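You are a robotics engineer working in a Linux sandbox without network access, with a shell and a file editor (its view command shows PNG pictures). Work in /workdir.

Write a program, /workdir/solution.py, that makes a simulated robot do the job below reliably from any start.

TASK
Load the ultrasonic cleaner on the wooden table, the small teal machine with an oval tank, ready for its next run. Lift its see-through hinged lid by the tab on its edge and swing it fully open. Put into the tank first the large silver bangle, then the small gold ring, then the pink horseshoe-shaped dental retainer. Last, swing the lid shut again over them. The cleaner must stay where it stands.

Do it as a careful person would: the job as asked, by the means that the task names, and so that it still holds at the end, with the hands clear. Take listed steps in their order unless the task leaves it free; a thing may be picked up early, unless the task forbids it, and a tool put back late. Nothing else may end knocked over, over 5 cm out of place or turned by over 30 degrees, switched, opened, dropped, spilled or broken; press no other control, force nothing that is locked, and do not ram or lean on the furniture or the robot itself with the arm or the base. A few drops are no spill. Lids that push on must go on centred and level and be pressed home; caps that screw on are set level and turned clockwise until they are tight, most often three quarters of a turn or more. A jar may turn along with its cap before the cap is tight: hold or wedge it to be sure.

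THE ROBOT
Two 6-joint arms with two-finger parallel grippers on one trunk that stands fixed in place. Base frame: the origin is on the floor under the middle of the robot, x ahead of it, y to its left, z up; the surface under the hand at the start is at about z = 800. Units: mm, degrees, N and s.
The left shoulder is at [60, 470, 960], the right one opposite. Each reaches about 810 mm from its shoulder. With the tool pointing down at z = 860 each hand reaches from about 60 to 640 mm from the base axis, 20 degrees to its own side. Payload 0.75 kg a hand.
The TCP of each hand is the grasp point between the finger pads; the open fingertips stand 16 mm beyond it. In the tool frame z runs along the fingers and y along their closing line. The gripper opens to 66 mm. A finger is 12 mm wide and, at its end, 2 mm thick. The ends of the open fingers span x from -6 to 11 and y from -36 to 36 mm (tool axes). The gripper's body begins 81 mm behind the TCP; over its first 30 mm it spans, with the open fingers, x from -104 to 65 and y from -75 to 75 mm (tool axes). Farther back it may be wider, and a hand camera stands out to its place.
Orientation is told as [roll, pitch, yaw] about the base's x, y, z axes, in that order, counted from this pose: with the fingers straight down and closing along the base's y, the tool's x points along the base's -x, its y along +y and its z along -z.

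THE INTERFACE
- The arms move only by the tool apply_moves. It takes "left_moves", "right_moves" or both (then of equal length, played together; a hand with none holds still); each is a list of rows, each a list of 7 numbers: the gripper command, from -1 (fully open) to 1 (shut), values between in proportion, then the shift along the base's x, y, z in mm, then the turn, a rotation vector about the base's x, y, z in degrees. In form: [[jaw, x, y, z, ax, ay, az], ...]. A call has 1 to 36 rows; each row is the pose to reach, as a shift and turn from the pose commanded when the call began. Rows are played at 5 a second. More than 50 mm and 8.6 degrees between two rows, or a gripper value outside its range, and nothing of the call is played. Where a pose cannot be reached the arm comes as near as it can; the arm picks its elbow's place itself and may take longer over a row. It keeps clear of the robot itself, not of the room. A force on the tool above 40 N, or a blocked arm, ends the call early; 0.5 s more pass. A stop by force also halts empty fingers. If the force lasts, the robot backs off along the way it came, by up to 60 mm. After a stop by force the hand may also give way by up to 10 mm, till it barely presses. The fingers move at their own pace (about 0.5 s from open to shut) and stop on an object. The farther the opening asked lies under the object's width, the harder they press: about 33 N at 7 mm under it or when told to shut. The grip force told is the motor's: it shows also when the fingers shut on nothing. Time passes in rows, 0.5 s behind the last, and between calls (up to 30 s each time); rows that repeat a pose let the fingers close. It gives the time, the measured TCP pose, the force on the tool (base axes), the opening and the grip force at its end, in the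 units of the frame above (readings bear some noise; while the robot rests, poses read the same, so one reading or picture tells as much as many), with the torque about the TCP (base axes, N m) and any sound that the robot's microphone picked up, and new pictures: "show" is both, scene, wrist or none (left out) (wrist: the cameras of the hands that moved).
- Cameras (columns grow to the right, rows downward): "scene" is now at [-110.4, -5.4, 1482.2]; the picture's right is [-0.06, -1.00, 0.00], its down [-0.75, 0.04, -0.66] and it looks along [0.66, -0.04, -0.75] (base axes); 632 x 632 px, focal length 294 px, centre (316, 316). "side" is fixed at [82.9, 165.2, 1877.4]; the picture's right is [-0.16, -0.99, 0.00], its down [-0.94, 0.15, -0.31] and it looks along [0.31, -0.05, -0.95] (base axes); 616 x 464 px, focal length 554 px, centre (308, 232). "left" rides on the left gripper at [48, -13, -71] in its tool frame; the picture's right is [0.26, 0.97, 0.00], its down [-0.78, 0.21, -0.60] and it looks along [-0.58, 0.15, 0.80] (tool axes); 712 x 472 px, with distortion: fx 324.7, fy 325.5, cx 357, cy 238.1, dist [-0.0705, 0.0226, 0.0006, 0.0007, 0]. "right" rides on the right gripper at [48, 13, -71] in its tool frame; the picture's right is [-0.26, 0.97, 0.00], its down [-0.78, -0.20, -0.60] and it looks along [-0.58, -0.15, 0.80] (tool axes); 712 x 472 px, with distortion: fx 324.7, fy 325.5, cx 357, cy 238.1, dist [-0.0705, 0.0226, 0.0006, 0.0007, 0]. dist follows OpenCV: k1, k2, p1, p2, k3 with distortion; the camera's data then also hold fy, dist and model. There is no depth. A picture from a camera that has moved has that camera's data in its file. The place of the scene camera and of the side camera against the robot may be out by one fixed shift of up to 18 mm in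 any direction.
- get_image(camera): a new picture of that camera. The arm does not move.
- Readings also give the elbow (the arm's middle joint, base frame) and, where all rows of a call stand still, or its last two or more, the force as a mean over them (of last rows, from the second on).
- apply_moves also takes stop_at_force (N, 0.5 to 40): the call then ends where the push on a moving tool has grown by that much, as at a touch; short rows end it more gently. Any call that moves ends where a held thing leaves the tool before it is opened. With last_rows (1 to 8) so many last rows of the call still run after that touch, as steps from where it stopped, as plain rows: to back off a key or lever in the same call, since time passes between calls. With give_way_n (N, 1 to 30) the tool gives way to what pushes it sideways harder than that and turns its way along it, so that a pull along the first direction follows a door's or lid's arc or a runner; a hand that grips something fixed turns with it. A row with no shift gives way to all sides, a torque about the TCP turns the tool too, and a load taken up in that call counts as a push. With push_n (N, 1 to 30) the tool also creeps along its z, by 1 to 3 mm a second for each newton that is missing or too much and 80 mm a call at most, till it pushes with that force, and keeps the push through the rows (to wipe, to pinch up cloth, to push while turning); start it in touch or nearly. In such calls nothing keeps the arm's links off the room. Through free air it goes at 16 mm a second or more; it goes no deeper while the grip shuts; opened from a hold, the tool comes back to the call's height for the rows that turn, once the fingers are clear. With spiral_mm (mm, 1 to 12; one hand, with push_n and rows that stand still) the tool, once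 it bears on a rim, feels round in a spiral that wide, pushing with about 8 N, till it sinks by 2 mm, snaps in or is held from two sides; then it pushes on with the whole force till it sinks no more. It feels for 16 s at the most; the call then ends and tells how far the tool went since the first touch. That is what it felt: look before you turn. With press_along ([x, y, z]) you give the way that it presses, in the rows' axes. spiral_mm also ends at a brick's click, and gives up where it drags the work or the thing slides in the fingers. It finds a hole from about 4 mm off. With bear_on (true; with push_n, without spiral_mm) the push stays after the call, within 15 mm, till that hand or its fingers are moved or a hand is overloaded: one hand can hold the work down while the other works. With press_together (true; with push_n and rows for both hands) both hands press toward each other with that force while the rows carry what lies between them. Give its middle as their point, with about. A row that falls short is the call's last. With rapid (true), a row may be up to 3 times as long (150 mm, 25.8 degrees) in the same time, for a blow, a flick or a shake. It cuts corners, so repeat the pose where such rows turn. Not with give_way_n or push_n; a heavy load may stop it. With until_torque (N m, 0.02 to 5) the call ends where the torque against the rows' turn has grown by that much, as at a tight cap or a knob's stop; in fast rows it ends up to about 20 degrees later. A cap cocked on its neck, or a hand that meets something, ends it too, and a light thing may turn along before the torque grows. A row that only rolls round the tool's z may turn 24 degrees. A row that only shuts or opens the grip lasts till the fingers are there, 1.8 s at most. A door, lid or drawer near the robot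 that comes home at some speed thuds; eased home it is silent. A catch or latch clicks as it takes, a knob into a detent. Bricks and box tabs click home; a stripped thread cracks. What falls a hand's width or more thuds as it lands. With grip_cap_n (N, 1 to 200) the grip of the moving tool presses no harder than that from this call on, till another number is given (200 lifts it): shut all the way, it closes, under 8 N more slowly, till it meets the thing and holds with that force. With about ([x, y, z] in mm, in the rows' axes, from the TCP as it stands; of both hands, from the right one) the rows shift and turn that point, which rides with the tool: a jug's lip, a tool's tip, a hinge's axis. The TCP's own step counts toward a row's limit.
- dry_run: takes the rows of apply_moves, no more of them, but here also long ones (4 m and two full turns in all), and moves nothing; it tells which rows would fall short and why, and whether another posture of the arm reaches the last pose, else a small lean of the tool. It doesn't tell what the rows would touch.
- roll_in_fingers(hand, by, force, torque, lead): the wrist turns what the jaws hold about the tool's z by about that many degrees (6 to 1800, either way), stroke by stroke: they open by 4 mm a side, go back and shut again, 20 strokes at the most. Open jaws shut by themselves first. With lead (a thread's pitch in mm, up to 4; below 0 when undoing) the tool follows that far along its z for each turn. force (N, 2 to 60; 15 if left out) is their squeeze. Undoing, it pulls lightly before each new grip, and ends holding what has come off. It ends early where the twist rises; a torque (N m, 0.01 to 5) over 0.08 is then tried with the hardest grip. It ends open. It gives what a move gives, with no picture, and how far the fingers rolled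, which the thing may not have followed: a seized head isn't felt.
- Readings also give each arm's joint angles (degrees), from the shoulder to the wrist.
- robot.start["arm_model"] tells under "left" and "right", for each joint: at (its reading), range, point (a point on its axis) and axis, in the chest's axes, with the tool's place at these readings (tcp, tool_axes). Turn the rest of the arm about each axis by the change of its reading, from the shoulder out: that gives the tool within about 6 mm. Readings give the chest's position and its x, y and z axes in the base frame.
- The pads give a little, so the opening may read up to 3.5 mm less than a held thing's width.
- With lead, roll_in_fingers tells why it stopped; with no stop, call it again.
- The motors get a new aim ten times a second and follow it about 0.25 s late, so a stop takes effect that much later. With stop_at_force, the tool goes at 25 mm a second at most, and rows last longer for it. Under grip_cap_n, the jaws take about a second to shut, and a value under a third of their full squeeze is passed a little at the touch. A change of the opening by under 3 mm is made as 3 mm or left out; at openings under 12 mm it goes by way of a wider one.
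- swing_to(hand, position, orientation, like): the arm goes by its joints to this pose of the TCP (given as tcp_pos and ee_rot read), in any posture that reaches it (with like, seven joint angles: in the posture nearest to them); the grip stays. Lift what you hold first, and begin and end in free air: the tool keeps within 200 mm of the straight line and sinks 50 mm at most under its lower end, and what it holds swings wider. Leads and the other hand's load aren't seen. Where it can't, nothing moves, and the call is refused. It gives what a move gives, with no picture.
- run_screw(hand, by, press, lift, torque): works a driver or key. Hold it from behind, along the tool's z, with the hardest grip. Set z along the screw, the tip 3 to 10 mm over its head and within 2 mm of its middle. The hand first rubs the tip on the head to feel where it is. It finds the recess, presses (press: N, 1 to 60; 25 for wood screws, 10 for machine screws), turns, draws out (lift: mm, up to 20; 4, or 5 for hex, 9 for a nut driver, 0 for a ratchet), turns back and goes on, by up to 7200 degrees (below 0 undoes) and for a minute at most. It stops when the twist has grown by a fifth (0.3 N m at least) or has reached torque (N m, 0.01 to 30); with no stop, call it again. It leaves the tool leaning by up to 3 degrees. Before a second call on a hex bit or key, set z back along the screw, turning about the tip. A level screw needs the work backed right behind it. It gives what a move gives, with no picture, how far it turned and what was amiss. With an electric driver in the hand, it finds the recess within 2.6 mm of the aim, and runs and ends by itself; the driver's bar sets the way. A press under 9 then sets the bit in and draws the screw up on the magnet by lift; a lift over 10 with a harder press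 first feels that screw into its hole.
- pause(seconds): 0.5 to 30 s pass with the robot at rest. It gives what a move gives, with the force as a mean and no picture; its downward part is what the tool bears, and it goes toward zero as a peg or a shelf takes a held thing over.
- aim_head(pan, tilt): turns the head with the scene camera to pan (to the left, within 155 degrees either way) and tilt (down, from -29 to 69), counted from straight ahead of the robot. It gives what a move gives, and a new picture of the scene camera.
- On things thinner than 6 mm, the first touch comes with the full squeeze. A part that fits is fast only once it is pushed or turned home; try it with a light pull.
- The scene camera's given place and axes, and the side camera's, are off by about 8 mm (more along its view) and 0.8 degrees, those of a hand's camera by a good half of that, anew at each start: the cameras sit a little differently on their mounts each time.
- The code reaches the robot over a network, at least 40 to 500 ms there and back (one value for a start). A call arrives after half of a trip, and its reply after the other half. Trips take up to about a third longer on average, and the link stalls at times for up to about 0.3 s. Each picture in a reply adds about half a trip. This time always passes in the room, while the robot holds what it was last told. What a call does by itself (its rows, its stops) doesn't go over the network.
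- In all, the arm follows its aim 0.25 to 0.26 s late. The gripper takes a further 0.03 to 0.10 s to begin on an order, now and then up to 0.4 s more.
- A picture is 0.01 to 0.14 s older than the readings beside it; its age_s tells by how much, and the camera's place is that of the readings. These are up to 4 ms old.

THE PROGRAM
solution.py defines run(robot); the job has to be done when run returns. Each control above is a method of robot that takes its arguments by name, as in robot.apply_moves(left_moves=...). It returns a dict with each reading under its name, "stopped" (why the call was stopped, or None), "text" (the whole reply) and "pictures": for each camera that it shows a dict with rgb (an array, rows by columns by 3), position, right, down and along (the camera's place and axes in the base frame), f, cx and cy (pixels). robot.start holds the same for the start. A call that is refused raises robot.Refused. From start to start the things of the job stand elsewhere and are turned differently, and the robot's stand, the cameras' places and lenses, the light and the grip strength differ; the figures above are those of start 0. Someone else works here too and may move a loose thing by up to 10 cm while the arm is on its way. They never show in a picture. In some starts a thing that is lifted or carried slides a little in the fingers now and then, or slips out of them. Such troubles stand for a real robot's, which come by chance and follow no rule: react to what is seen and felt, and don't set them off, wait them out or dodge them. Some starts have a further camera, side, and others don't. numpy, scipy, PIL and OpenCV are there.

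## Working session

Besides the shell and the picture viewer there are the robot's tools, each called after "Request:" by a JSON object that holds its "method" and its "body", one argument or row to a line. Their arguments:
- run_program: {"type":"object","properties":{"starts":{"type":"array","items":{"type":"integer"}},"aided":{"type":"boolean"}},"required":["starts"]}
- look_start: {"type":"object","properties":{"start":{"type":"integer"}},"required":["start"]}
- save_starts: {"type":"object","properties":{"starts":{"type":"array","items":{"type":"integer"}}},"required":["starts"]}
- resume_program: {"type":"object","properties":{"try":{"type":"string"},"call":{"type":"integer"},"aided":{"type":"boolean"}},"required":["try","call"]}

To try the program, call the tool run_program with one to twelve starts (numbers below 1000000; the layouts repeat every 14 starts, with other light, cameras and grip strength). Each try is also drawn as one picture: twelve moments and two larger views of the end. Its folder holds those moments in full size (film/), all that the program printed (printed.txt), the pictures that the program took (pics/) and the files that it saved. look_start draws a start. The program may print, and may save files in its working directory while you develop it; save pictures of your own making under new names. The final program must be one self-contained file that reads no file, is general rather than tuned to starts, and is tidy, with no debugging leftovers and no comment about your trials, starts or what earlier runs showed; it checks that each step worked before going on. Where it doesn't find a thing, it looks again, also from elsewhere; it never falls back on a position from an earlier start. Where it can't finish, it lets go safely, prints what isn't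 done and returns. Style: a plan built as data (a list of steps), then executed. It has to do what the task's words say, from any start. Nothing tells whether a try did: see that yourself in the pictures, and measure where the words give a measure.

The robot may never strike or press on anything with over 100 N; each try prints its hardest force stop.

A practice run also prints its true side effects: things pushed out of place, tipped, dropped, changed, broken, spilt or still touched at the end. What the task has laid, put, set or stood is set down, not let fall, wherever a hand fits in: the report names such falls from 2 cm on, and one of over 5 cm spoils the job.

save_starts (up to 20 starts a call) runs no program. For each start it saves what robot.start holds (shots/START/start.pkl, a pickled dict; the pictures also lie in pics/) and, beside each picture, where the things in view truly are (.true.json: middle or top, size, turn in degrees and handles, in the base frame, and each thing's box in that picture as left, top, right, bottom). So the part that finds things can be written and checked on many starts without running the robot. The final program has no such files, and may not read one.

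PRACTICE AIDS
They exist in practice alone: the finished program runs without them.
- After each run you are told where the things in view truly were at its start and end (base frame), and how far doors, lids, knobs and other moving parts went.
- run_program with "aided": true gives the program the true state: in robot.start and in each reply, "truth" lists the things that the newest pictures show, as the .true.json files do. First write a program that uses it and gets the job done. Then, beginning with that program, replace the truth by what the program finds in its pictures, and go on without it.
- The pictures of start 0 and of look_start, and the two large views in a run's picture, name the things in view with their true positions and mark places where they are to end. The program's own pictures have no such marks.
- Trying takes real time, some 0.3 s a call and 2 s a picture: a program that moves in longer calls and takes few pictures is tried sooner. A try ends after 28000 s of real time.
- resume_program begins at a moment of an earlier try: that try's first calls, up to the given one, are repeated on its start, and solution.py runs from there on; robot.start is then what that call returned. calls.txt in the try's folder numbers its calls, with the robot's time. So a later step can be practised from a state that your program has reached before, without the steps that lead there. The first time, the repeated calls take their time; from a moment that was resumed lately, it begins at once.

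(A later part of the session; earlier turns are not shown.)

```bash
cd /workdir; cat src/d_room.py src/d_things.py
```

```text
# ---------------------------------------------------------------- free space

TABLE = 800.0

# Boxes round the gripper's body and cameras, in the tool frame.
BODY = [([-30, -75, -100], [30, 75, -78]), ([-104, -25, -132], [-40, 25, -95]),
        ([30, -24, -95], [65, 24, -68]), ([-34, -34, -200], [34, 34, -105])]


def box_surface(low, high, spacing):
    points = np.stack(grid(*[np.linspace(a, b, int((b - a) / spacing) + 2) for a, b in zip(low, high)]), 1)
    return points[((points == low) | (points == high)).any(1)]


BODY_POINTS = np.concatenate([box_surface(low, high, 24) for low, high in BODY])


def finger_points(opening, up_to=FINGER[0][0]):
    """Points along the fingers' edges, from their roots up to a given z."""
    table = np.array(FINGER)[::-1]
    sections = [[z] + [np.interp(z, table[:, 0], column) for column in table.T[1:]]
                for z in np.linspace(table[0, 0], up_to, 9)]
    return np.concatenate([finger_corners(side, opening, sections) for side in (1, -1)])


def tips(opening):
    return np.concatenate([finger_corners(side, opening, [FINGER[0], (9.0, -5, 9, 1, 5)]) for side in (1, -1)])


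def beyond(*gaps):
    """Signed distance from a body that is the overlap of slabs, given the distances from each."""
    gaps = np.stack(np.broadcast_arrays(*gaps))
    return np.sqrt((np.maximum(gaps, 0) ** 2).sum(0)) + np.minimum(gaps.max(0), 0)


def box_gap(p, low, high):
    return beyond(*[np.maximum(low[k] - p[..., k], p[..., k] - high[k]) for k in range(3)])


def oval_gap(p, radii):
    x, y = p[..., 0] - TANK_MIDDLE[0], p[..., 1] - TANK_MIDDLE[1] + 1e-6
    k = np.hypot(x / radii[0], y / radii[1])
    return (k - 1) * k / np.hypot(x / radii[0] ** 2, y / radii[1] ** 2)


def cleaner_gap(p, lid):
    """Distance of sets of points in the cleaner's frame from all of it but the tank's floor.

    The lid, at the given angle, counts as thick on the side away from a set, so that the set cannot straddle it."""
    z = p[..., 2]
    base = box_gap(p, [-94, -85, 0], [94, 86, BASE_TOP + 7])
    tank = beyond(oval_gap(p, TANK_OUTER), z - TANK_RIM)
    hollow = oval_gap(p, TANK_INNER)
    p = apply(inv(lid_pose(lid)), p)
    above = p[..., 2] - 114
    off_plane = np.abs(above + 13 * np.sign(above.mean(-1, keepdims=True))) - 16
    cover = beyond(oval_gap(p, TANK_OUTER), off_plane)
    tab = beyond(np.abs(p[..., 0]) - 16, np.abs(p[..., 1] + 49) - 9, off_plane)
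    return np.minimum(np.maximum(np.minimum(base, tank), -hollow), np.minimum(cover, tab))


def tool_axes(bearing, pitch, spin=0):
    """Fingers leaning by pitch toward a bearing; without spin the hand's camera looks that way too."""
    return about(2, bearing) @ about(1, -np.asarray(pitch, float)) @ about(2, spin) @ TOOL_DOWN


def holding(R, place, point=FINGERTIP):
    """Tool poses with axes R that bring a point of the tool to a place."""
    return pose(R, place - R @ np.asarray(point, float))


def backed(T, distance):
    return T @ pose(p=np.multiply.outer(distance, -UP))


def raised(T, height):
    return pose(p=np.multiply.outer(height, UP)) @ T


def short(value, wanted):
    return np.maximum(wanted - value, 0)


def strain(room):
    """The cost of having this many degrees left in the tightest joint."""
    return 1.5 * short(room, 10) + 30 * short(room, 0)


def squeeze(gap):
    """The cost of passing a thing this closely."""
    return short(gap, 18) + 4 * short(gap, 8) + 30 * short(gap, 3)


def cheapest(cost, ranges, random, count=1500, rounds=6):
    """The cheapest parameters within their ranges and their cost, by sampling ever closer round the best ones."""
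    low, high = np.array(ranges, float).T
    x = random.uniform(low, high, (2 * count, len(low)))
    for share in np.linspace(0, 1, rounds + 1):
        costs = cost(x.T)
        order = np.argsort(costs)
        best = x[order[:int(80 * 0.06 ** share)]]
        steps = random.normal(size=(count // 3, len(low))) * (high - low) * 0.08 * 0.12 ** share
        steps *= random.random(steps.shape) < 0.6
        x = np.clip(np.concatenate([best, best[random.integers(len(best), size=len(steps))] + steps]), low, high)
    return best[0], costs[order[0]]


# ---------------------------------------------------------------- what is known of the scene

class Scene:
    """The cleaner's pose, its lid's angle and the arms' joint offsets, kept up to date by a Kalman filter."""

    OFFSET_DOUBT = np.array([0.5, 0.7, 0.7, 1.5, 1.5, 2.5])

    def __init__(self, arms):
        self.arms = arms
        self.cleaner, self.lid, self.sure = None, 0.0, False
        self.doubt = np.diag(np.r_[np.zeros(7), self.OFFSET_DOUBT, self.OFFSET_DOUBT] ** 2)
        self.last_motors = [arm.motors for arm in arms]
        self.lying, self.loaded = {}, {}
        self.dark_spots = np.zeros((0, 3))

    def contents(self):
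        """Points, in the cleaner's frame, along the things in the tank."""
        return np.concatenate([np.zeros((0, 3))] + [apply(T, thing.wire) for thing, T in self.loaded.items()])

    def clutter(self, thing):
        """Points of all else that lies on the table."""
        others = [apply(T, other.wire) for other, T in self.lying.items() if other is not thing]
        return np.concatenate(others + [self.dark_spots])

    def set_cleaner(self, place, yaw):
        self.cleaner = pose(about(2, yaw), [place[0], place[1], TABLE])
        self.doubt[:6], self.doubt[:, :6] = 0, 0
        self.doubt[:6, :6] = np.diag(np.array([30, 30, 2, 1.5, 1.5, 15]) ** 2)

    def loosen(self, mm, lid=0):
        """Allow for the cleaner and its lid having been moved."""
        self.doubt[:7, :7] += np.diag(np.r_[mm * np.array([1, 1, 0.1, 0.05, 0.05, 0.7]), lid] ** 2)

    def correct(self, arm, residuals, noise):
        """Take in a measurement: residuals(cleaner's pose, lid's angle, tool's pose) is zero but for this noise."""
        k = self.arms.index(arm)
        own = np.arange(6) + 7 + 6 * k
        travel = min(norm(arm.motors - self.last_motors[k]), 60)
        self.doubt[own, own] += 0.03 ** 2 + 0.0006 * travel
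        self.last_motors[k] = arm.motors
        centre = apply(self.cleaner, CLEANER_MIDDLE)

        def f(x):
            return residuals(nudge(x[:6], centre) @ self.cleaner, self.lid + x[6], arm.forward(arm.joints + x[own]))

        x = np.zeros(19)
        for _ in range(3):
            r = f(x)
            J = np.stack([(f(x + 0.02 * e) - r) / 0.02 for e in np.eye(19)], 1)
            gain = self.doubt @ J.T @ inv(J @ self.doubt @ J.T + noise)
            x = gain @ (J @ x - r)
        self.doubt -= gain @ J @ self.doubt
        self.cleaner, self.lid = nudge(x[:6], centre) @ self.cleaner, np.clip(self.lid + x[6], 0, LID_OPEN)
        for other, change in zip(self.arms, x[7:].reshape(2, 6)):
            other.offsets = other.offsets + change

    def take_sighting(self, arm, sighting):
        def residuals(cleaner, lid, tool):
            T = inv(tool @ arm.mount) @ cleaner
            return np.r_[apply(T, CLEANER_MIDDLE) - apply(sighting.pose, CLEANER_MIDDLE),
                         turn_vector(T[:3, :3] @ sighting.pose[:3, :3].T), lid - sighting.angle]

        surprise = residuals(self.cleaner, self.lid, arm.pose)
        moved = norm(surprise[:3]) + 2 * norm(surprise[3:6])
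        self.loosen(moved * (moved > (20 if arm.measured else 60)),
                    surprise[6] * (sighting.certain and abs(surprise[6]) > 5))
        noise = np.array([0.4] * 3 + [0.25] * 3 + [0.25 if sighting.shows_lid else 6.0])
        self.correct(arm, residuals, sighting.doubt + np.diag(noise ** 2))

    def take_touch(self, arm):
        """Take in that the arm's fingertips rest on the table."""
        corners = tips(arm.width)
        self.correct(arm, lambda _, __, tool: apply(tool, corners)[:, 2].min(keepdims=True) - TABLE, np.eye(1) * 0.7)

    def gap(self, points, lid=None, floor=TABLE):
        """Distance of points from the table, the robot's own plate and the cleaner."""
        gap = np.minimum(points[..., 2] - floor, np.maximum(points[..., 0] - 200, points[..., 2] - TABLE - 60))
        if self.cleaner is None:
            return gap
        return np.minimum(gap, cleaner_gap(apply(inv(self.cleaner), points), self.lid if lid is None else lid))

    def clearance(self, arm, q, points, lid=None, floor=TABLE):
        """For each set of joint angles, the least distance of the arm and these tool points from anything."""
        elbow, wrist, T = arm.links(q)
        forearm = elbow[..., None, :] + np.linspace(0, 1, 7)[:, None] * (wrist - elbow)[..., None, :]
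        return np.minimum(self.gap(apply(T, points), lid, floor).min(-1), self.gap(forearm, lid).min(-1) - 50)


# ---------------------------------------------------------------- the things to load

class Thing:
    """A flat ring or arc, taken by its wall. Its frame lies under the arc's centre; an open arc bulges toward y."""

    def __init__(self, name, radii, span, wall, colourful, cue):
        """cue: how much a spot looks like the thing, given how much lighter, bluer and greener it is than around."""
        self.name, self.radii, self.span, self.wall = name, np.array(radii), span, wall
        self.colourful, self.cue = colourful, cue
        self.small = radii[0] < 15
        self.least_tilt = 26 * self.small
        self.opening = min(wall + 22, 1.75 * radii[0])
        self.grip_range = (0, 360) if span == 360 else (40, span - 40)
        self.wire, self.outward = self.arc(np.linspace(0, span, 12 if self.small else 24, endpoint=span < 360))
        self.underside = self.wire * [1, 1, 0]
        self.middle = self.wire.mean(0)

    def arc(self, angle):
        """Points along the middle of the wall, and the outward directions there."""
        unit = np.stack([np.cos(np.radians(angle)), np.sin(np.radians(angle)), 0 * angle], -1)
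        outward = unit / np.r_[self.radii, 1]
        return unit * np.r_[self.radii, 0] + self.wall / 2 * UP, outward / norm(outward, axis=-1, keepdims=True)

    def grasp(self, angle, flip, pitch):
        """Tool poses in the thing's frame that close across the wall, the fingertips on the table."""
        place, outward = self.arc(angle)
        R = tool_axes(heading(outward) + np.where(flip > 0, 90, -90), pitch)
        toward_low_corner = np.sign(pitch) * np.clip(0.18 * (np.abs(pitch) - 12), 0, 5)
        T = holding(R, place) @ pose(p=np.multiply.outer(toward_low_corner, [-1, 0, 0]))
        return raised(T, -apply(T, finger_corners(1, 0, FINGER[:1]))[..., 2].min(-1))


def more(value):
    return np.maximum(value, 0)


BANGLE = Thing("silver bangle", (28.3, 28.3), 360, 7.0, 0.25,
               lambda light, blue, green: more(blue) + 0.5 * np.abs(light))
RING = Thing("gold ring", (9.2, 9.2), 360, 4.0, 0.5,
             lambda light, blue, green: more(0.6 * more(-light) - blue))
RETAINER = Thing("dental retainer", (24.5, 28.0), 180, 10.0, 0.75,
                 lambda light, blue, green: 1.5 * more(-green))
THINGS = (BANGLE, RING, RETAINER)
RELEASE_PLAY = 11.0


class TopView:
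    """A picture laid flat, at 1 mm a pixel, on the xy plane of a frame, with its colours against their surroundings."""

    def __init__(self, view, frame, reach, allowed=None):
        self.frame, self.reach = frame, reach
        steps = np.arange(-reach, reach + 1.0)
        self.points = apply(frame, np.stack([*np.meshgrid(steps, steps), np.zeros((len(steps),) * 2)], -1))
        seen = apply(inv(view.pose), self.points)
        pixels = view.pixels(seen)
        self.valid = view.inside(pixels, 3) & (seen[..., 2] > 30) & (view.sample(view.hidden, pixels) == 0)
        if allowed is not None:
            self.valid &= allowed(self.points)
        r, g, b = np.moveaxis(np.log(view.sample(view.rgb, pixels).clip(0) + 25), -1, 0)
        self.colours = np.stack([(r + g + b) / 3 - 4.5, b - r, g - (r + b) / 2], -1)
        weight = self.valid[..., None] + np.float32(1e-6)
        mean = cv2.blur(self.colours * weight, (41, 41)) / cv2.blur(weight, (41, 41))[..., None]
        filled = np.where(self.valid[..., None], self.colours, mean)
        around = cv2.medianBlur((128.5 + 100 * filled).clip(0, 255).astype(np.uint8), 41)
        self.contrast = (self.colours - (around - 128.0) / 100) * self.valid[..., None]
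        dy, dx = np.gradient(cv2.GaussianBlur(filled.astype(np.float32), (0, 0), 0.6), axis=(0, 1))
        inner = cv2.erode(self.valid.astype(np.uint8), np.ones((5, 5), np.uint8))
        energy, along, across = [cv2.GaussianBlur(product.sum(-1) * inner, (0, 0), 1.3)
                                 for product in (dx * dx + dy * dy, dx * dx - dy * dy, 2 * dx * dy)]
        grain = 3 * np.median(energy[inner > 0]) + 1e-6 if inner.any() else 1
        self.edges = np.stack([along, across], -1) / (energy + grain)[..., None]

    def match(self, thing, cue, x, y, yaw):
        """For each placing of a thing, how well its wall stands out in colour and how well the edges run along it."""
        T = pose(about(2, yaw), np.stack([x, y, 0 * x], -1) + self.reach)
        across = np.array([-0.5, -0.3, 0, 0.3, 0.5]) * thing.wall + [-2.5, 0, 0, 0, 2.5]
        pixels = apply(T, (thing.wire[:, None] + across[:, None] * thing.outward[:, None]).reshape(-1, 3))[..., :2]
        samples = View.sample(np.dstack([cue, self.valid, self.edges]).astype(np.float32), pixels)
        value, valid, cosine, sine = np.moveaxis(samples.reshape(len(x), -1, 5, 4), -1, 0)
        ridge = value[..., 1:4].mean(-1) - value[..., [0, 4]].max(-1)
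        double = 2 * np.radians(heading(thing.outward) + yaw[:, None])
        edge = cosine[..., 1:4].mean(-1) * np.cos(double) + sine[..., 1:4].mean(-1) * np.sin(double)
        valid = valid[..., 1:4].min(-1)
        score = thing.colourful * ridge / (np.abs(ridge) + 0.06) + (1 - thing.colourful) * edge
        score = np.sort(score * valid + 0.25 * (1 - valid), 1)
        return 0.6 * score.mean(1) + 0.4 * score[:, :score.shape[1] // 2].mean(1)

    def find(self, thing, random, tries=5):
        """The most likely pose of a thing whose wall's middle lies in this plane, and its score from 0 to 1."""
        cue = cv2.GaussianBlur(thing.cue(*np.moveaxis(self.contrast, -1, 0)).astype(np.float32), (0, 0), 0.7)
        size = int(thing.radii.max() + thing.wall + 4)
        y, x = np.mgrid[-size:size + 1, -size:size + 1]
        off, double = np.abs(np.hypot(x, y) - thing.radii.mean()) - thing.wall / 2, 2 * np.arctan2(y, x)
        wall, beside = [(mask / mask.sum()) for mask in (off < 0, (off > 1) & (off < 5))]
        layers = [(2 * thing.colourful * cue / (cue + 0.15), wall - beside),
                  ((1 - thing.colourful) * self.edges[..., 0], wall * np.cos(double)),
                  ((1 - thing.colourful) * self.edges[..., 1], wall * np.sin(double))]
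        rough = sum(cv2.filter2D(image, -1, kernel, borderType=cv2.BORDER_CONSTANT) for image, kernel in layers)
        found = []
        for _ in range(tries):
            peak = cv2.minMaxLoc(rough)[3]
            cv2.circle(rough, peak, 10, -1, -1)
            play = (3, 0) if thing.span == 360 else (7, 180)
            ranges = [(p - self.reach - play[0], p - self.reach + play[0]) for p in peak] + [(-play[1], play[1])]
            found.append(cheapest(lambda x: -self.match(thing, cue, *x), ranges, random, 100 + 3 * play[1], 4))
        (x, y, yaw), cost = min(found, key=lambda f: f[1])
        return self.frame @ pose(about(2, yaw), [x, y, -thing.wall / 2]), -cost

    def dark_spots(self):
        """Places far darker than the wood."""
        light, valid = self.colours[::3, ::3, 0], self.valid[::3, ::3]
        return self.points[::3, ::3][valid & (light < np.median(light[valid]) - 0.75)]


def table_view(view, thing, centre, reach):
    def on_table(p):
        return (p[..., 0] > 240) & (np.abs(p[..., 1]) < 400)

    return TopView(view, pose(p=[centre[0], centre[1], TABLE + thing.wall / 2]), reach, on_table)


def tank_view(view, thing, cleaner):
    eye = apply(inv(cleaner), view.pose[:3, 3])

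    def through_mouth(p):
        p = apply(inv(cleaner), p)
        at_rim = p + (eye - p) * (TANK_RIM - p[..., 2:]) / (eye[2] - p[..., 2:])
        return (oval_gap(p, TANK_INNER) < 2) & (oval_gap(at_rim, TANK_INNER) < -2)

    return TopView(view, cleaner @ pose(p=[*TANK_MIDDLE, TANK_FLOOR + thing.wall / 2]), 95, through_mouth)


def cleaner_places(view):
    """Places on the table with a blue patch of the cleaner's size, the likeliest first."""
    top = TopView(view, pose(p=[500, 0, TABLE + 70]), 447)
    blue = cv2.resize(top.colours[..., 1].astype(np.float32), None, fx=0.2, fy=0.2, interpolation=cv2.INTER_AREA)
    points = top.points[2::5, 2::5]
    off = np.abs(points[..., :2] - [500, 0])
    blue = np.clip(blue - np.median(blue[(off < [180, 120]).all(-1)]) - 0.1, 0, 0.3)
    radius = 5 * np.hypot(*np.mgrid[-32:33, -32:33])
    patch, around = [mask / mask.sum() for mask in (radius < 95, (radius > 125) & (radius < 160))]
    score = np.where((off < [260, 320]).all(-1), cv2.filter2D(blue, -1, patch - around), -1)
    for _ in range(3):
        peak = cv2.minMaxLoc(score)[3]
        cv2.circle(score, peak, 30, -1, -1)
        yield np.r_[points[peak[1], peak[0], :2], TABLE]
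```

```bash
cd /workdir; cat src/e_plan.py; cat dev/hooks.py dev/dbg.py dev/inject.py
```

```text
# ---------------------------------------------------------------- choosing poses

TAB_PINCH = np.array([0.0, -53.5, 114.5])
PAD_POINT = np.array([2.5, 0.0, 11.5])
TAB_STYLES = [(-85, 75), (-1.2, 0.8), (-1, 1), (-8, 8)]
SET_STYLES = [(-200, 200), (-45, 45), (-30, 30), (-65, 65), (-38, 38), (0, 8)]
LOOK_STYLES = [(-70, 70), (-20, 55), (-150, 150)]
TOO_DEAR = 500


def plan_distance(points, others):
    """For each point, how far the nearest of the others is when seen from above."""
    if not len(others):
        return np.full(points.shape[:-1], 1e3)
    return cKDTree(others[:, :2]).query(points[..., :2])[0]


def sameness(q, others, radius):
    """The cost of joint angles being like others that have been tried."""
    return sum((0.8 * short(norm(q - other, axis=-1), radius) for other in others), np.zeros(q.shape[:-1]))


def way_cost(scene, arm, poses, points, lid=None, floor=TABLE + 35):
    """Cost of rows of tool poses, each row one way: by the joints' room and by the clearance."""
    q = arm.inverse(poses)
    cost = strain(arm.room(q).min(1)) + 3 * short(40, np.abs(np.diff(q, axis=1)).max((1, 2)))
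    cost += sameness(q, arm.shunned, 45).max(1)
    near = cost < 300
    cost[~near] += 2000
    if near.any():
        cost[near] += squeeze(scene.clearance(arm, q[near], points, lid, floor).min(1))
    return cost


class Stroke:
    """Ways to pinch the tab by its sides and carry it from one angle of the lid to another, the pads as a pivot."""

    def __init__(self, arm, start, end, style):
        """style: the tool's pitch at the start, its change for each degree of the lid, its flip and its roll."""
        self.arm, self.start, self.end = arm, start, end
        self.first, self.rate, self.flip, self.roll = [np.asarray(a)[..., None] for a in style]
        self.lean = np.minimum(self.pitch(start) + start, self.pitch(end) + end)
        self.pinch = TAB_PINCH - np.clip(-0.1 * self.lean, 0, 5)[..., None] * [0, 1, 0]

    def pitch(self, angles):
        return self.first + self.rate * (angles - self.start)

    def poses(self, angles, back=0, outward=0):
        """Tool poses in the cleaner's frame; back takes them along the fingers, outward away from the hinge."""
        angles = np.atleast_1d(angles)
        R = about(0, self.pitch(angles)) @ about(1, self.roll) @ about(2, np.where(self.flip > 0, 90, -90)) @ TOOL_DOWN
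        outward = outward + back * np.clip((30 - self.pitch(angles) - angles) / 100, 0, 0.6)
        place = lid_pose(angles) @ pose(p=self.pinch - outward[..., None] * [0, 1, 0])
        return holding(R, place[..., :3, 3], PAD_POINT + back * UP)

    def cost(self, scene):
        angles = np.linspace(self.start, self.end, 6)
        poses = scene.cleaner @ np.concatenate([self.poses(self.start, 45), self.poses(angles),
                                                self.poses(self.end, 45)], 1)
        points = np.concatenate([BODY_POINTS, finger_points(JAW_OPEN, -20)])
        cost = way_cost(scene, self.arm, poses, points, np.r_[self.start, angles, self.end])
        elbow = self.arm.inverse(poses[:, 1:-1])[..., 2].min(1)
        steepest = np.abs(self.pitch(angles) + 10).max(1)
        cost += 1.2 * short(elbow, 54) + 6 * short(elbow, 42) + 0.4 * short(45, steepest) + 2 * short(75, steepest)
        pivot = np.abs((self.rate + 1) * (self.end - self.start))
        return cost + (0.2 * pivot + 3 * np.abs(self.roll) + 0.7 * short(self.lean, -5) + 3 * short(self.lean, -25))[:, 0]


def plan_stroke(scene, goal, random):
    """The next stroke toward an angle of the lid: the whole way, or part of it where a fresh grip is easier."""
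    def best(start, end):
        options = [(*cheapest(lambda style: Stroke(arm, start, end, style).cost(scene), TAB_STYLES, random, 300), arm)
                   for arm in scene.arms]
        style, cost, arm = min(options, key=lambda option: option[1])
        return Stroke(arm, start, end, style), cost

    stroke, cost = best(scene.lid, goal)
    for middle in (35, 60):
        if cost > 55 and abs(middle - scene.lid) > 15 and (middle - scene.lid) * (goal - middle) > 0:
            (part, first_cost), (_, second_cost) = best(scene.lid, middle), best(middle, goal)
            if first_cost + second_cost + 25 < cost:
                stroke, cost = part, first_cost + second_cost + 25
    if cost > TOO_DEAR:
        raise Trouble("the lid's tab is out of reach")
    return stroke


def pick_cost(scene, arm, thing, grasps):
    """Cost of tool poses that take a thing from where it lies."""
    opening, clutter = thing.opening, scene.clutter(thing)
    poses = np.stack([backed(grasps, 70), grasps, raised(grasps, 45)], 1)
    cost = way_cost(scene, arm, poses, np.concatenate([BODY_POINTS, finger_points(opening)]), floor=0)
    cost += 1.5 * short(apply(grasps, BODY_POINTS)[..., 2].min(1), TABLE + 55)
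    cost += 4 * short(plan_distance(apply(grasps, tips(opening)), clutter).min(1), 14)
    flare = np.concatenate([finger_corners(side, opening, FINGER[1:2]) for side in (1, -1)])
    cost += 2 * short(plan_distance(apply(grasps, flare), scene.dark_spots).min(1), 14)
    toward_edge = norm((apply(grasps, tips(opening)) - scene.cleaner[:3, 3])[..., :2], axis=-1).max(1)
    cost += 0.5 * short(norm((apply(scene.lying[thing], thing.middle) - scene.cleaner[:3, 3])[:2]), toward_edge)
    tilt = np.degrees(np.arccos(np.clip(-grasps[:, 2, 2], -1, 1)))
    return cost + 0.5 * tilt + 6 * short(tilt, thing.least_tilt)


def set_poses(scene, arm, thing, held, bearing, pitch, roll, x, y, height):
    """Tool poses in the cleaner's frame that set a held thing down in the tank, on whatever lies there."""
    outward = heading(-apply(inv(scene.cleaner), arm.shoulder))
    R = about(2, outward + bearing) @ about(1, -pitch) @ about(0, roll) @ TOOL_DOWN
    middle = apply(held, thing.middle)
    T = pose(R, np.stack([x, y + TANK_MIDDLE[1], 0 * x], -1) - (R @ middle[..., None])[..., 0])
    low = np.concatenate([apply(T @ held, thing.underside), apply(T, tips(thing.wall + RELEASE_PLAY))], -2)
    distance = plan_distance(low, scene.contents()) - thing.wall / 2
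    support = TANK_FLOOR + 9 * np.clip((5 - distance) / 2, 0, 1)
    return raised(T, (support - low[..., 2]).max(-1) + height), distance.min(-1)


def set_cost(scene, arm, thing, held, style):
    """Cost of ways to set a held thing down, low and leaving room for what comes after it."""
    T, distance = set_poses(scene, arm, thing, held, *style)
    poses = scene.cleaner @ backed(T[:, None], np.array([0, 30, 60, 100.0]))
    cost = way_cost(scene, arm, poses, np.concatenate([BODY_POINTS, finger_points(thing.wall + RELEASE_PLAY)]))
    load = apply(backed(T[:, None], np.array([0, 30, 60.0])) @ held.reshape(-1, 1, 4, 4), thing.underside)
    cost += squeeze(cleaner_gap(load, scene.lid).min((1, 2)) - thing.wall / 2)
    fall = load[:, 0, :, 2].mean(1) - TANK_FLOOR
    cost += 3 * fall + 5 * short(8, fall) + 2 * short(distance, 12)
    if thing is not THINGS[-1]:
        ends = np.array([[-44.0, TANK_MIDDLE[1], 0], [44.0, TANK_MIDDLE[1], 0]])
        free = norm((load[:, 0, :, None] - ends)[..., :2], axis=-1).min(1)
        cost += 0.8 * short(np.minimum(free, plan_distance(ends, scene.contents())).max(1), 46)
    return cost + 0.2 * np.hypot(style[1], style[2])


def plan_pick(scene, thing, random):
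    """The arm and the grasp, in the thing's frame, that suit both taking it and setting it down; and how to set it."""
    place, options = scene.lying[thing], []
    ranges = [thing.grip_range, (-1, 1), (-45, 45), SET_STYLES[0], (-20, 20), *SET_STYLES[2:]]

    def set_style(x):
        return x[3:] + np.multiply.outer([0, 1, 0, 0, 0, 0], x[2])

    for arm in scene.arms:
        def cost(x):
            grasps = thing.grasp(*x[:3])
            total = pick_cost(scene, arm, thing, place @ grasps)
            near = total < 400
            total[~near] += 4000
            if near.any():
                total[near] += set_cost(scene, arm, thing, inv(grasps[near]), set_style(x[:, near]))
            return total

        if norm((place[:3, 3] - arm.shoulder)[:2]) < 760:
            options.append((*cheapest(cost, ranges, random, 1500, 14), arm))
    x, least, arm = min(options, key=lambda option: option[1], default=(None, np.inf, None))
    if least > TOO_DEAR:
        raise Trouble("the %s is out of reach" % thing.name)
    return arm, thing.grasp(*x[:3]), set_style(x)


def plan_set(scene, arm, style, random):
    """The best way to set down what an arm holds, given one that was foreseen."""
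    def cost(x):
        return set_cost(scene, arm, arm.load, arm.held, x)

    options = [(style, cost(style[:, None])[0]), cheapest(cost, SET_STYLES, random, 900, 10)]
    style, least = min(options, key=lambda option: option[1])
    if least > TOO_DEAR:
        raise Trouble("the tank is out of reach")
    return set_poses(scene, arm, arm.load, arm.held, *style)[0]


def outline(arm):
    """Points on the hand and on what it holds, in the tool frame."""
    load = [apply(arm.held, arm.load.underside)] if arm.load else []
    return np.concatenate([BODY_POINTS, finger_points(arm.width), *load])


def plan_look(scene, arm, target, distance, tried, random):
    """Joint angles at which the hand's camera looks down on a place, from another side than those tried."""
    sight = turn([5.5 * arm.sign, -16 - 5 * arm.width / JAW_OPEN, 0]) @ UP
    outward, points = heading(target - arm.shoulder), outline(arm)

    def joints(x):
        R = tool_axes(outward + x[0], x[1], x[2])
        return arm.inverse(holding(R, target, [48, 13 * arm.sign, -71] + distance * sight)), R @ sight

    def cost(x):
        q, ray = joints(x)
        slant = np.degrees(np.arccos(-ray[:, 2]))
        total = strain(arm.room(q)) + squeeze(scene.clearance(arm, q, points, floor=TABLE + 35) - 15)
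        line = target - ray[:, None] * np.linspace(50, distance, 12)[:, None]
        total += 1.5 * short(scene.gap(line, floor=0).min(1), 45) + sameness(q, tried, 80)
        return total + 0.5 * np.abs(slant - 25) + 2 * short(50, slant) + 0.1 * np.abs(q[:, 3:] - [0, 70, 0]).sum(1)

    q = joints(cheapest(cost, LOOK_STYLES, random, 200, 3)[0])[0]
    if arm.room(q) < -1:
        raise Trouble("the %s hand cannot look there" % arm.side)
    return q


def plan_travel(scene, arm, goal, random):
    """Rows of joint angles along the shortest clear way, by a third posture; slower with a load."""
    start, points = arm.joints, outline(arm)
    t = np.linspace(0, 1, 15)[:, None]

    def clearance(q):
        return scene.clearance(arm, q, points, floor=TABLE + 35)

    spread = random.normal(size=(600, 1, 6)) * np.linspace(0, 1, 600)[:, None, None] * [15, 25, 25, 20, 25, 20]
    vias = np.clip((start + goal) / 2 + spread, JOINT_LOW, JOINT_HIGH)
    ways = np.concatenate([start + (vias - start) * t, vias + (goal - vias) * t[1:]], 1)
    length = norm(spread[:, 0], axis=1)
    if arm.load:
        length += norm(np.diff(apply(arm.forward(ways), FINGERTIP), axis=1), axis=2).sum(1)
    ends, share = clearance(np.array([start, goal])) - 2, np.arange(29) / 20
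    needs = [np.minimum(wanted, np.minimum(ends[0] + wanted * share, ends[1] + wanted * share[::-1]))
             for wanted in (30, 18, 10)]
    via = next((vias[k, 0] for need in needs for k in np.argsort(length) if (clearance(ways[k]) >= need).all()), None)
    if via is None:
        raise Trouble("there is no clear way for the %s arm" % arm.side)
    row = 28 if arm.load else 55
    return np.concatenate([paced(start, via, row), paced(via, goal, row)])


def paced(start, goal, row):
    """Rows between joint angles, of about this length; shorter near a straight elbow, where speed reads as force."""
    row = min(row, max(min(start[2], goal[2]) - 10, 18))
    n = int(np.abs(goal - start) @ [11, 10, 8, 4, 4, 2] / row) + 1
    return start + (goal - start) * np.r_[[[0.35 / n]], easing(n)]


# ---- development hooks
import builtins
_trace=[]
def print(*a):
    s=' '.join(map(str,a));_trace.append(s)
    if s.startswith(('Trouble','Not done','the ','   STOP')): builtins.print(s[:130])
def _hook(owner,name,after=None,before=None):
    g=globals()
    f=getattr(owner,name) if owner else g[name]
    def w(*a,**k):
        if before: before(*a,**k)
        r=f(*a,**k)
        if after: after(r,*a,**k)
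        return r
    if owner: setattr(owner,name,w)
    else: g[name]=w
W=[None];_path=[None]
_hook(Arm,'follow',before=lambda a,p,**k:_path.__setitem__(0,np.vstack([a.joints,p])))
def now(): return max(a.reply['time_s'] for a in W[0].arms)
_hook(Worker,'__init__',lambda r,w,robot:W.__setitem__(0,w))
def _read(r,arm,reply):
    if reply.get('sound'): print('   sound',reply['sound'],reply['time_s'])
    if reply.get('stopped') or 'out of reach' in reply.get('text',''): print('   STOP',reply.get('stopped'),reply['text'][:700].replace('\n',' '));print('   path',_path[0],'\n   now',arm.joints)
_hook(Arm,'read',_read)
def _pic(view,w,arm):
    import sys
    TAG[0]=sys._getframe(2).f_code.co_name
    if TAG[0]=='look': TAG[0]=sys._getframe(3).f_code.co_name
    note(w,arm)
_hook(Worker,'picture',_pic)
_hook(None,'fit_mount',lambda r,v,wd,told:print('  mount %.2f'%r[1],r[0][:3,3]-told[:3,3]))
def _seen(tag):
    def f(s,view,T,angle):
        d=inv(inv(view.pose)@T)@s.pose if T.ndim==2 else view.pose@s.pose
        a=[a for a in W[0].arms if a.side==LOG[-1]['hand']][0]
        print('  #%d %s %s share %.2f n %d clear %d%d%d lid %.1f'%(len(LOG)-1,tag,a.side,s.share,s.count,s.plausible,s.shows_lid,s.certain,s.angle),apply(d,CLEANER_MIDDLE)-CLEANER_MIDDLE,turn_vector(d[:3,:3]),true_lid(a) if a.reply.get('truth') else '')
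    return f
_hook(None,'sight_near',_seen('near'));_hook(None,'search_cleaner',_seen('search'))
_hook(None,'sight_anyhow',lambda s,*a:None if s.certain else _seen('ANYHOW')(s,*a))
def _found(r,top,thing,*a):
    T,s=r;tr=truth_thing(LOG[-1]['truth'],thing) if LOG and LOG[-1]['truth'] else None
    print('  #%d find %s reach %d score %.2f at'%(len(LOG)-1,thing.name,top.reach,s),T[:3,3],'yaw %.0f'%heading(T[:3,0]),'' if tr is None else ('err',(T-tr)[:2,3]))
_hook(TopView,'find',_found)
_hook(None,'plan_stroke',lambda s,sc,*a:print('t=%.0f stroke'%now(),s.arm.side,'%.0f->%.0f'%(s.start,s.end),np.r_[s.first,s.pitch(s.end),s.flip,s.roll],'cost %.0f'%Stroke(s.arm,s.start,s.end,[s.first,s.rate,s.flip,s.roll]).cost(sc)[0]))
_hook(None,'plan_pick',lambda r,sc,th,*a:print('t=%.0f pick'%now(),th.name,r[0].side,'tilt %.0f'%np.degrees(np.arccos(-r[1][2,2])),'cost %.0f + %.0f'%(pick_cost(sc,r[0],th,(sc.lying[th]@r[1])[None])[0],set_cost(sc,r[0],th,inv(r[1]),r[2][:,None])[0]),'dark',len(sc.dark_spots)))
_hook(None,'plan_set',lambda T,sc,arm,*a:print('t=%.0f set'%now(),apply(T@arm.held,arm.load.middle),'width',arm.width))
_hook(Arm,'grip',lambda r,a,f:print('  grip',r,a.reply[a.side+'_wrist_force'],a.reply[a.side+'_gripper_force']))
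_hook(Arm,'reach',lambda r,a,T,step,within,*k:print('   reach left %.1f'%r,a.miss(T)) if r>within else None)
_hs=[]
_hook(Arm,'follow',lambda r,a,*x,**k:_hs.append(np.r_[apply(a.pose,FINGERTIP),a.reply[a.side+'_wrist_force']]) if k.get('learn') is False else None)
def _td(r,w,a,T):
    print('  touched %.1f'%r,a.miss(T)@a.pose[:3,:3],'heights',np.array(_hs)[:,2]-apply(T,FINGERTIP)[2],'fz',np.array(_hs)[:,5],'f',_hs[-1][3:]);_hs.clear()
_hook(Worker,'touch_down',_td)
_hook(Worker,'carry_tab',lambda r,w,s:print('  carried to %.1f width %.1f'%(w.scene.lid,s.arm.width),'pinch',s.pinch,'miss',s.arm.miss(w.scene.cleaner@s.poses(w.scene.lid)[0])))
_hook(Worker,'inspect',lambda r,w,*a,**k:print('  inspected: lid %.1f +- %.1f'%(w.scene.lid,w.scene.doubt[6,6]**.5),w.scene.cleaner[:3,3],'%.1f'%heading(w.scene.cleaner[:3,0])))
_hook(Arm,'open',before=lambda a,o:print('  release width',a.width) if a.load else None)
_run=run
def run(robot):
    try: _run(robot);print('t=%.0f'%now())
    finally: pickle.dump(LOG,open('log.pkl','wb'));open('trace.txt','w').write('\n'.join(_trace)+'\n')
_hook(Worker,'pinch_tab',lambda r,w,s:print('  pinched',s.arm.miss(w.scene.cleaner@s.poses(w.scene.lid)[0])))
_hook(Worker,'lower',lambda r,w,a,T:print('  lowered',a.miss(T)))
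_carry=[None]
_hook(Worker,'carry_tab',lambda r,w,s:_carry.__setitem__(0,None),lambda w,s:_carry.__setitem__(0,s))
def _step(r,arm,path,**k):
    s=_carry[0]
    if s is None: return
    sc=W[0].scene;C=sc.cleaner
    p=apply(inv(C)@arm.pose,PAD_POINT)-HINGE;g=apply(inv(C)@arm.forward(path[-1]),PAD_POINT)-HINGE
    f=C[:3,:3].T@arm.reply[arm.side+'_wrist_force']
    print('    step el %.1f (goal %.1f) radial %.1f x %.1f'%(np.degrees(np.arctan2(p[2],-p[1])),np.degrees(np.arctan2(g[2],-g[1])),norm(p[1:])-norm(g[1:]),p[0]-g[0]),'f',f,true_lid(arm) if arm.reply.get('truth') else '')
_hook(Arm,'follow',_step)

_lv=[None]
def _pads(a): return apply(inv(W[0].scene.cleaner@lid_pose(W[0].scene.lid))@a.pose,PAD_POINT)
def _lv0(w,s): _lv[0]=(s.arm,_pads(s.arm));print('  windup',np.round(s.arm.lag[:,0],2).tolist())
def _lv1(r,w,s): print('  left tab',_pads(s.arm)-_lv[0][1],'wanted',apply(inv(lid_pose(w.scene.lid))@s.poses(w.scene.lid,45,9)[0],PAD_POINT)-s.pinch);_lv[0]=None
_hook(Worker,'leave_tab',_lv1,_lv0)
_hook(Arm,'open',lambda r,a,o:print('  sprang',_pads(a)-_lv[0][1]) if _lv[0] else None)
_hook(Worker,'pinch_tab',lambda r,w,s:print('  free lag',np.round(s.arm.lag[:,0],2).tolist()))


import pickle
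np.set_printoptions(precision=1,suppress=True,linewidth=200)
LOG=[]
def truth_pose(things):
    t={x['name']:x for x in things};l=t['ultrasonic cleaner lid']
    a=np.array(l['axis'],float);c=t['ultrasonic cleaner']
    return pose(about(2,c['yaw']),[*c['centre'][:2],800])
def overlay(view,T,angle,name):
    im=np.ascontiguousarray(cv2.resize(view.rgb.clip(0,255).astype(np.uint8)[...,::-1],None,fx=2,fy=2,interpolation=cv2.INTER_CUBIC))
    e=cleaner_edges(view,T,angle,3)
    if e is not None:
        place,part,edge,normal,w,shift=e
        for p,n,s,ww in zip(edge,normal,shift,w):
            cv2.circle(im,tuple(np.round((p-n*s)*2+.5).astype(int).tolist()),1,(0,255,0) if ww>.15 and abs(s)<1.2 else (0,0,255),-1)
    cv2.imwrite(name,im)
def dump(): pickle.dump(LOG,open('log.pkl','wb'))
def truth_thing(things,thing):
    t={x['name']:x for x in things}.get(thing.name)
    if t is None: return None
    T=pose(about(2,t['yaw']),[*t['centre'][:2],TABLE])
    return T@pose(p=[0,-15,0]) if thing is RETAINER else T
def note(w,arm):
    r=arm.reply
    LOG.append(dict(pictures={arm.side:r['pictures'][arm.side]},truth=r.get('truth'),hand=arm.side,mount=arm.mount,tool=arm.pose,C=w.scene.cleaner,lid=w.scene.lid,width=arm.width,time=r['time_s'],tag=TAG[0],loaded={t.name:T for t,T in w.scene.loaded.items()},lying={t.name:T for t,T in w.scene.lying.items()},held=None if arm.load is None else (arm.load.name,arm.held),motors=arm.motors))
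TAG=['']
def dump(): pickle.dump(LOG,open('log.pkl','wb'));pickle.dump(LAG,open('lag.pkl','wb'))
def true_lid(arm):
    t={x['name']:x for x in arm.reply.get('truth') or []};c=t.get('ultrasonic cleaner',{})
    return t.get('ultrasonic cleaner lid',{}).get('now'),c.get('centre'),c.get('yaw'),c.get('tilt')

# ---- injected troubles
_did=set()
def _seed(): return int(abs(W[0].robot.start['right_tcp_pos'][1]*10))+int(W[0].robot.start['pictures']['scene']['rgb'].sum())
_travel0=Worker.travel
def _travel(w,arm,goal):
    import sys
    if arm.load and ('slip',arm.load) not in _did and sys._getframe(1).f_code.co_name=='set_down':
        _did.add(('slip',arm.load));share=[0.05,0.3,0.55,1.0][(_seed()+THINGS.index(arm.load))%4]
        path=plan_travel(w.scene,arm,goal,w.random);arm.follow(path[:max(1,int(share*len(path)))])
        print('the injected slip of',arm.load.name,share,apply(arm.pose,FINGERTIP))
        arm.opening=arm.load.wall+14;arm.play([arm.command]*3);arm.opening=0.;arm.play([arm.command]*4);arm.anchor()
        raise Trouble('the arm was stopped on its way')
    _travel0(w,arm,goal)
Worker.travel=_travel
_pick0=Worker.pick
def _pick(w,thing):
    if ('move',thing) not in _did:
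        _did.add(('move',thing));rng=np.random.default_rng(_seed()+THINGS.index(thing))
        for _ in range(50):
            a=rng.uniform(0,6.28);d=np.r_[np.cos(a),np.sin(a),0]*rng.choice([15,50,100]);p=w.scene.lying[thing][:3,3]+d
            if w.scene.gap((p+[0,0,30])[None],floor=0)[0]>60 and 290<p[0]<620 and abs(p[1])<280 and plan_distance(p[None],w.scene.clutter(thing))[0]>50: break
        print('the injected move of',thing.name,d);w.scene.lying[thing]=pose(p=d)@w.scene.lying[thing];w.hints[thing]=w.hints[thing]+d
    return _pick0(w,thing)
Worker.pick=_pick
```

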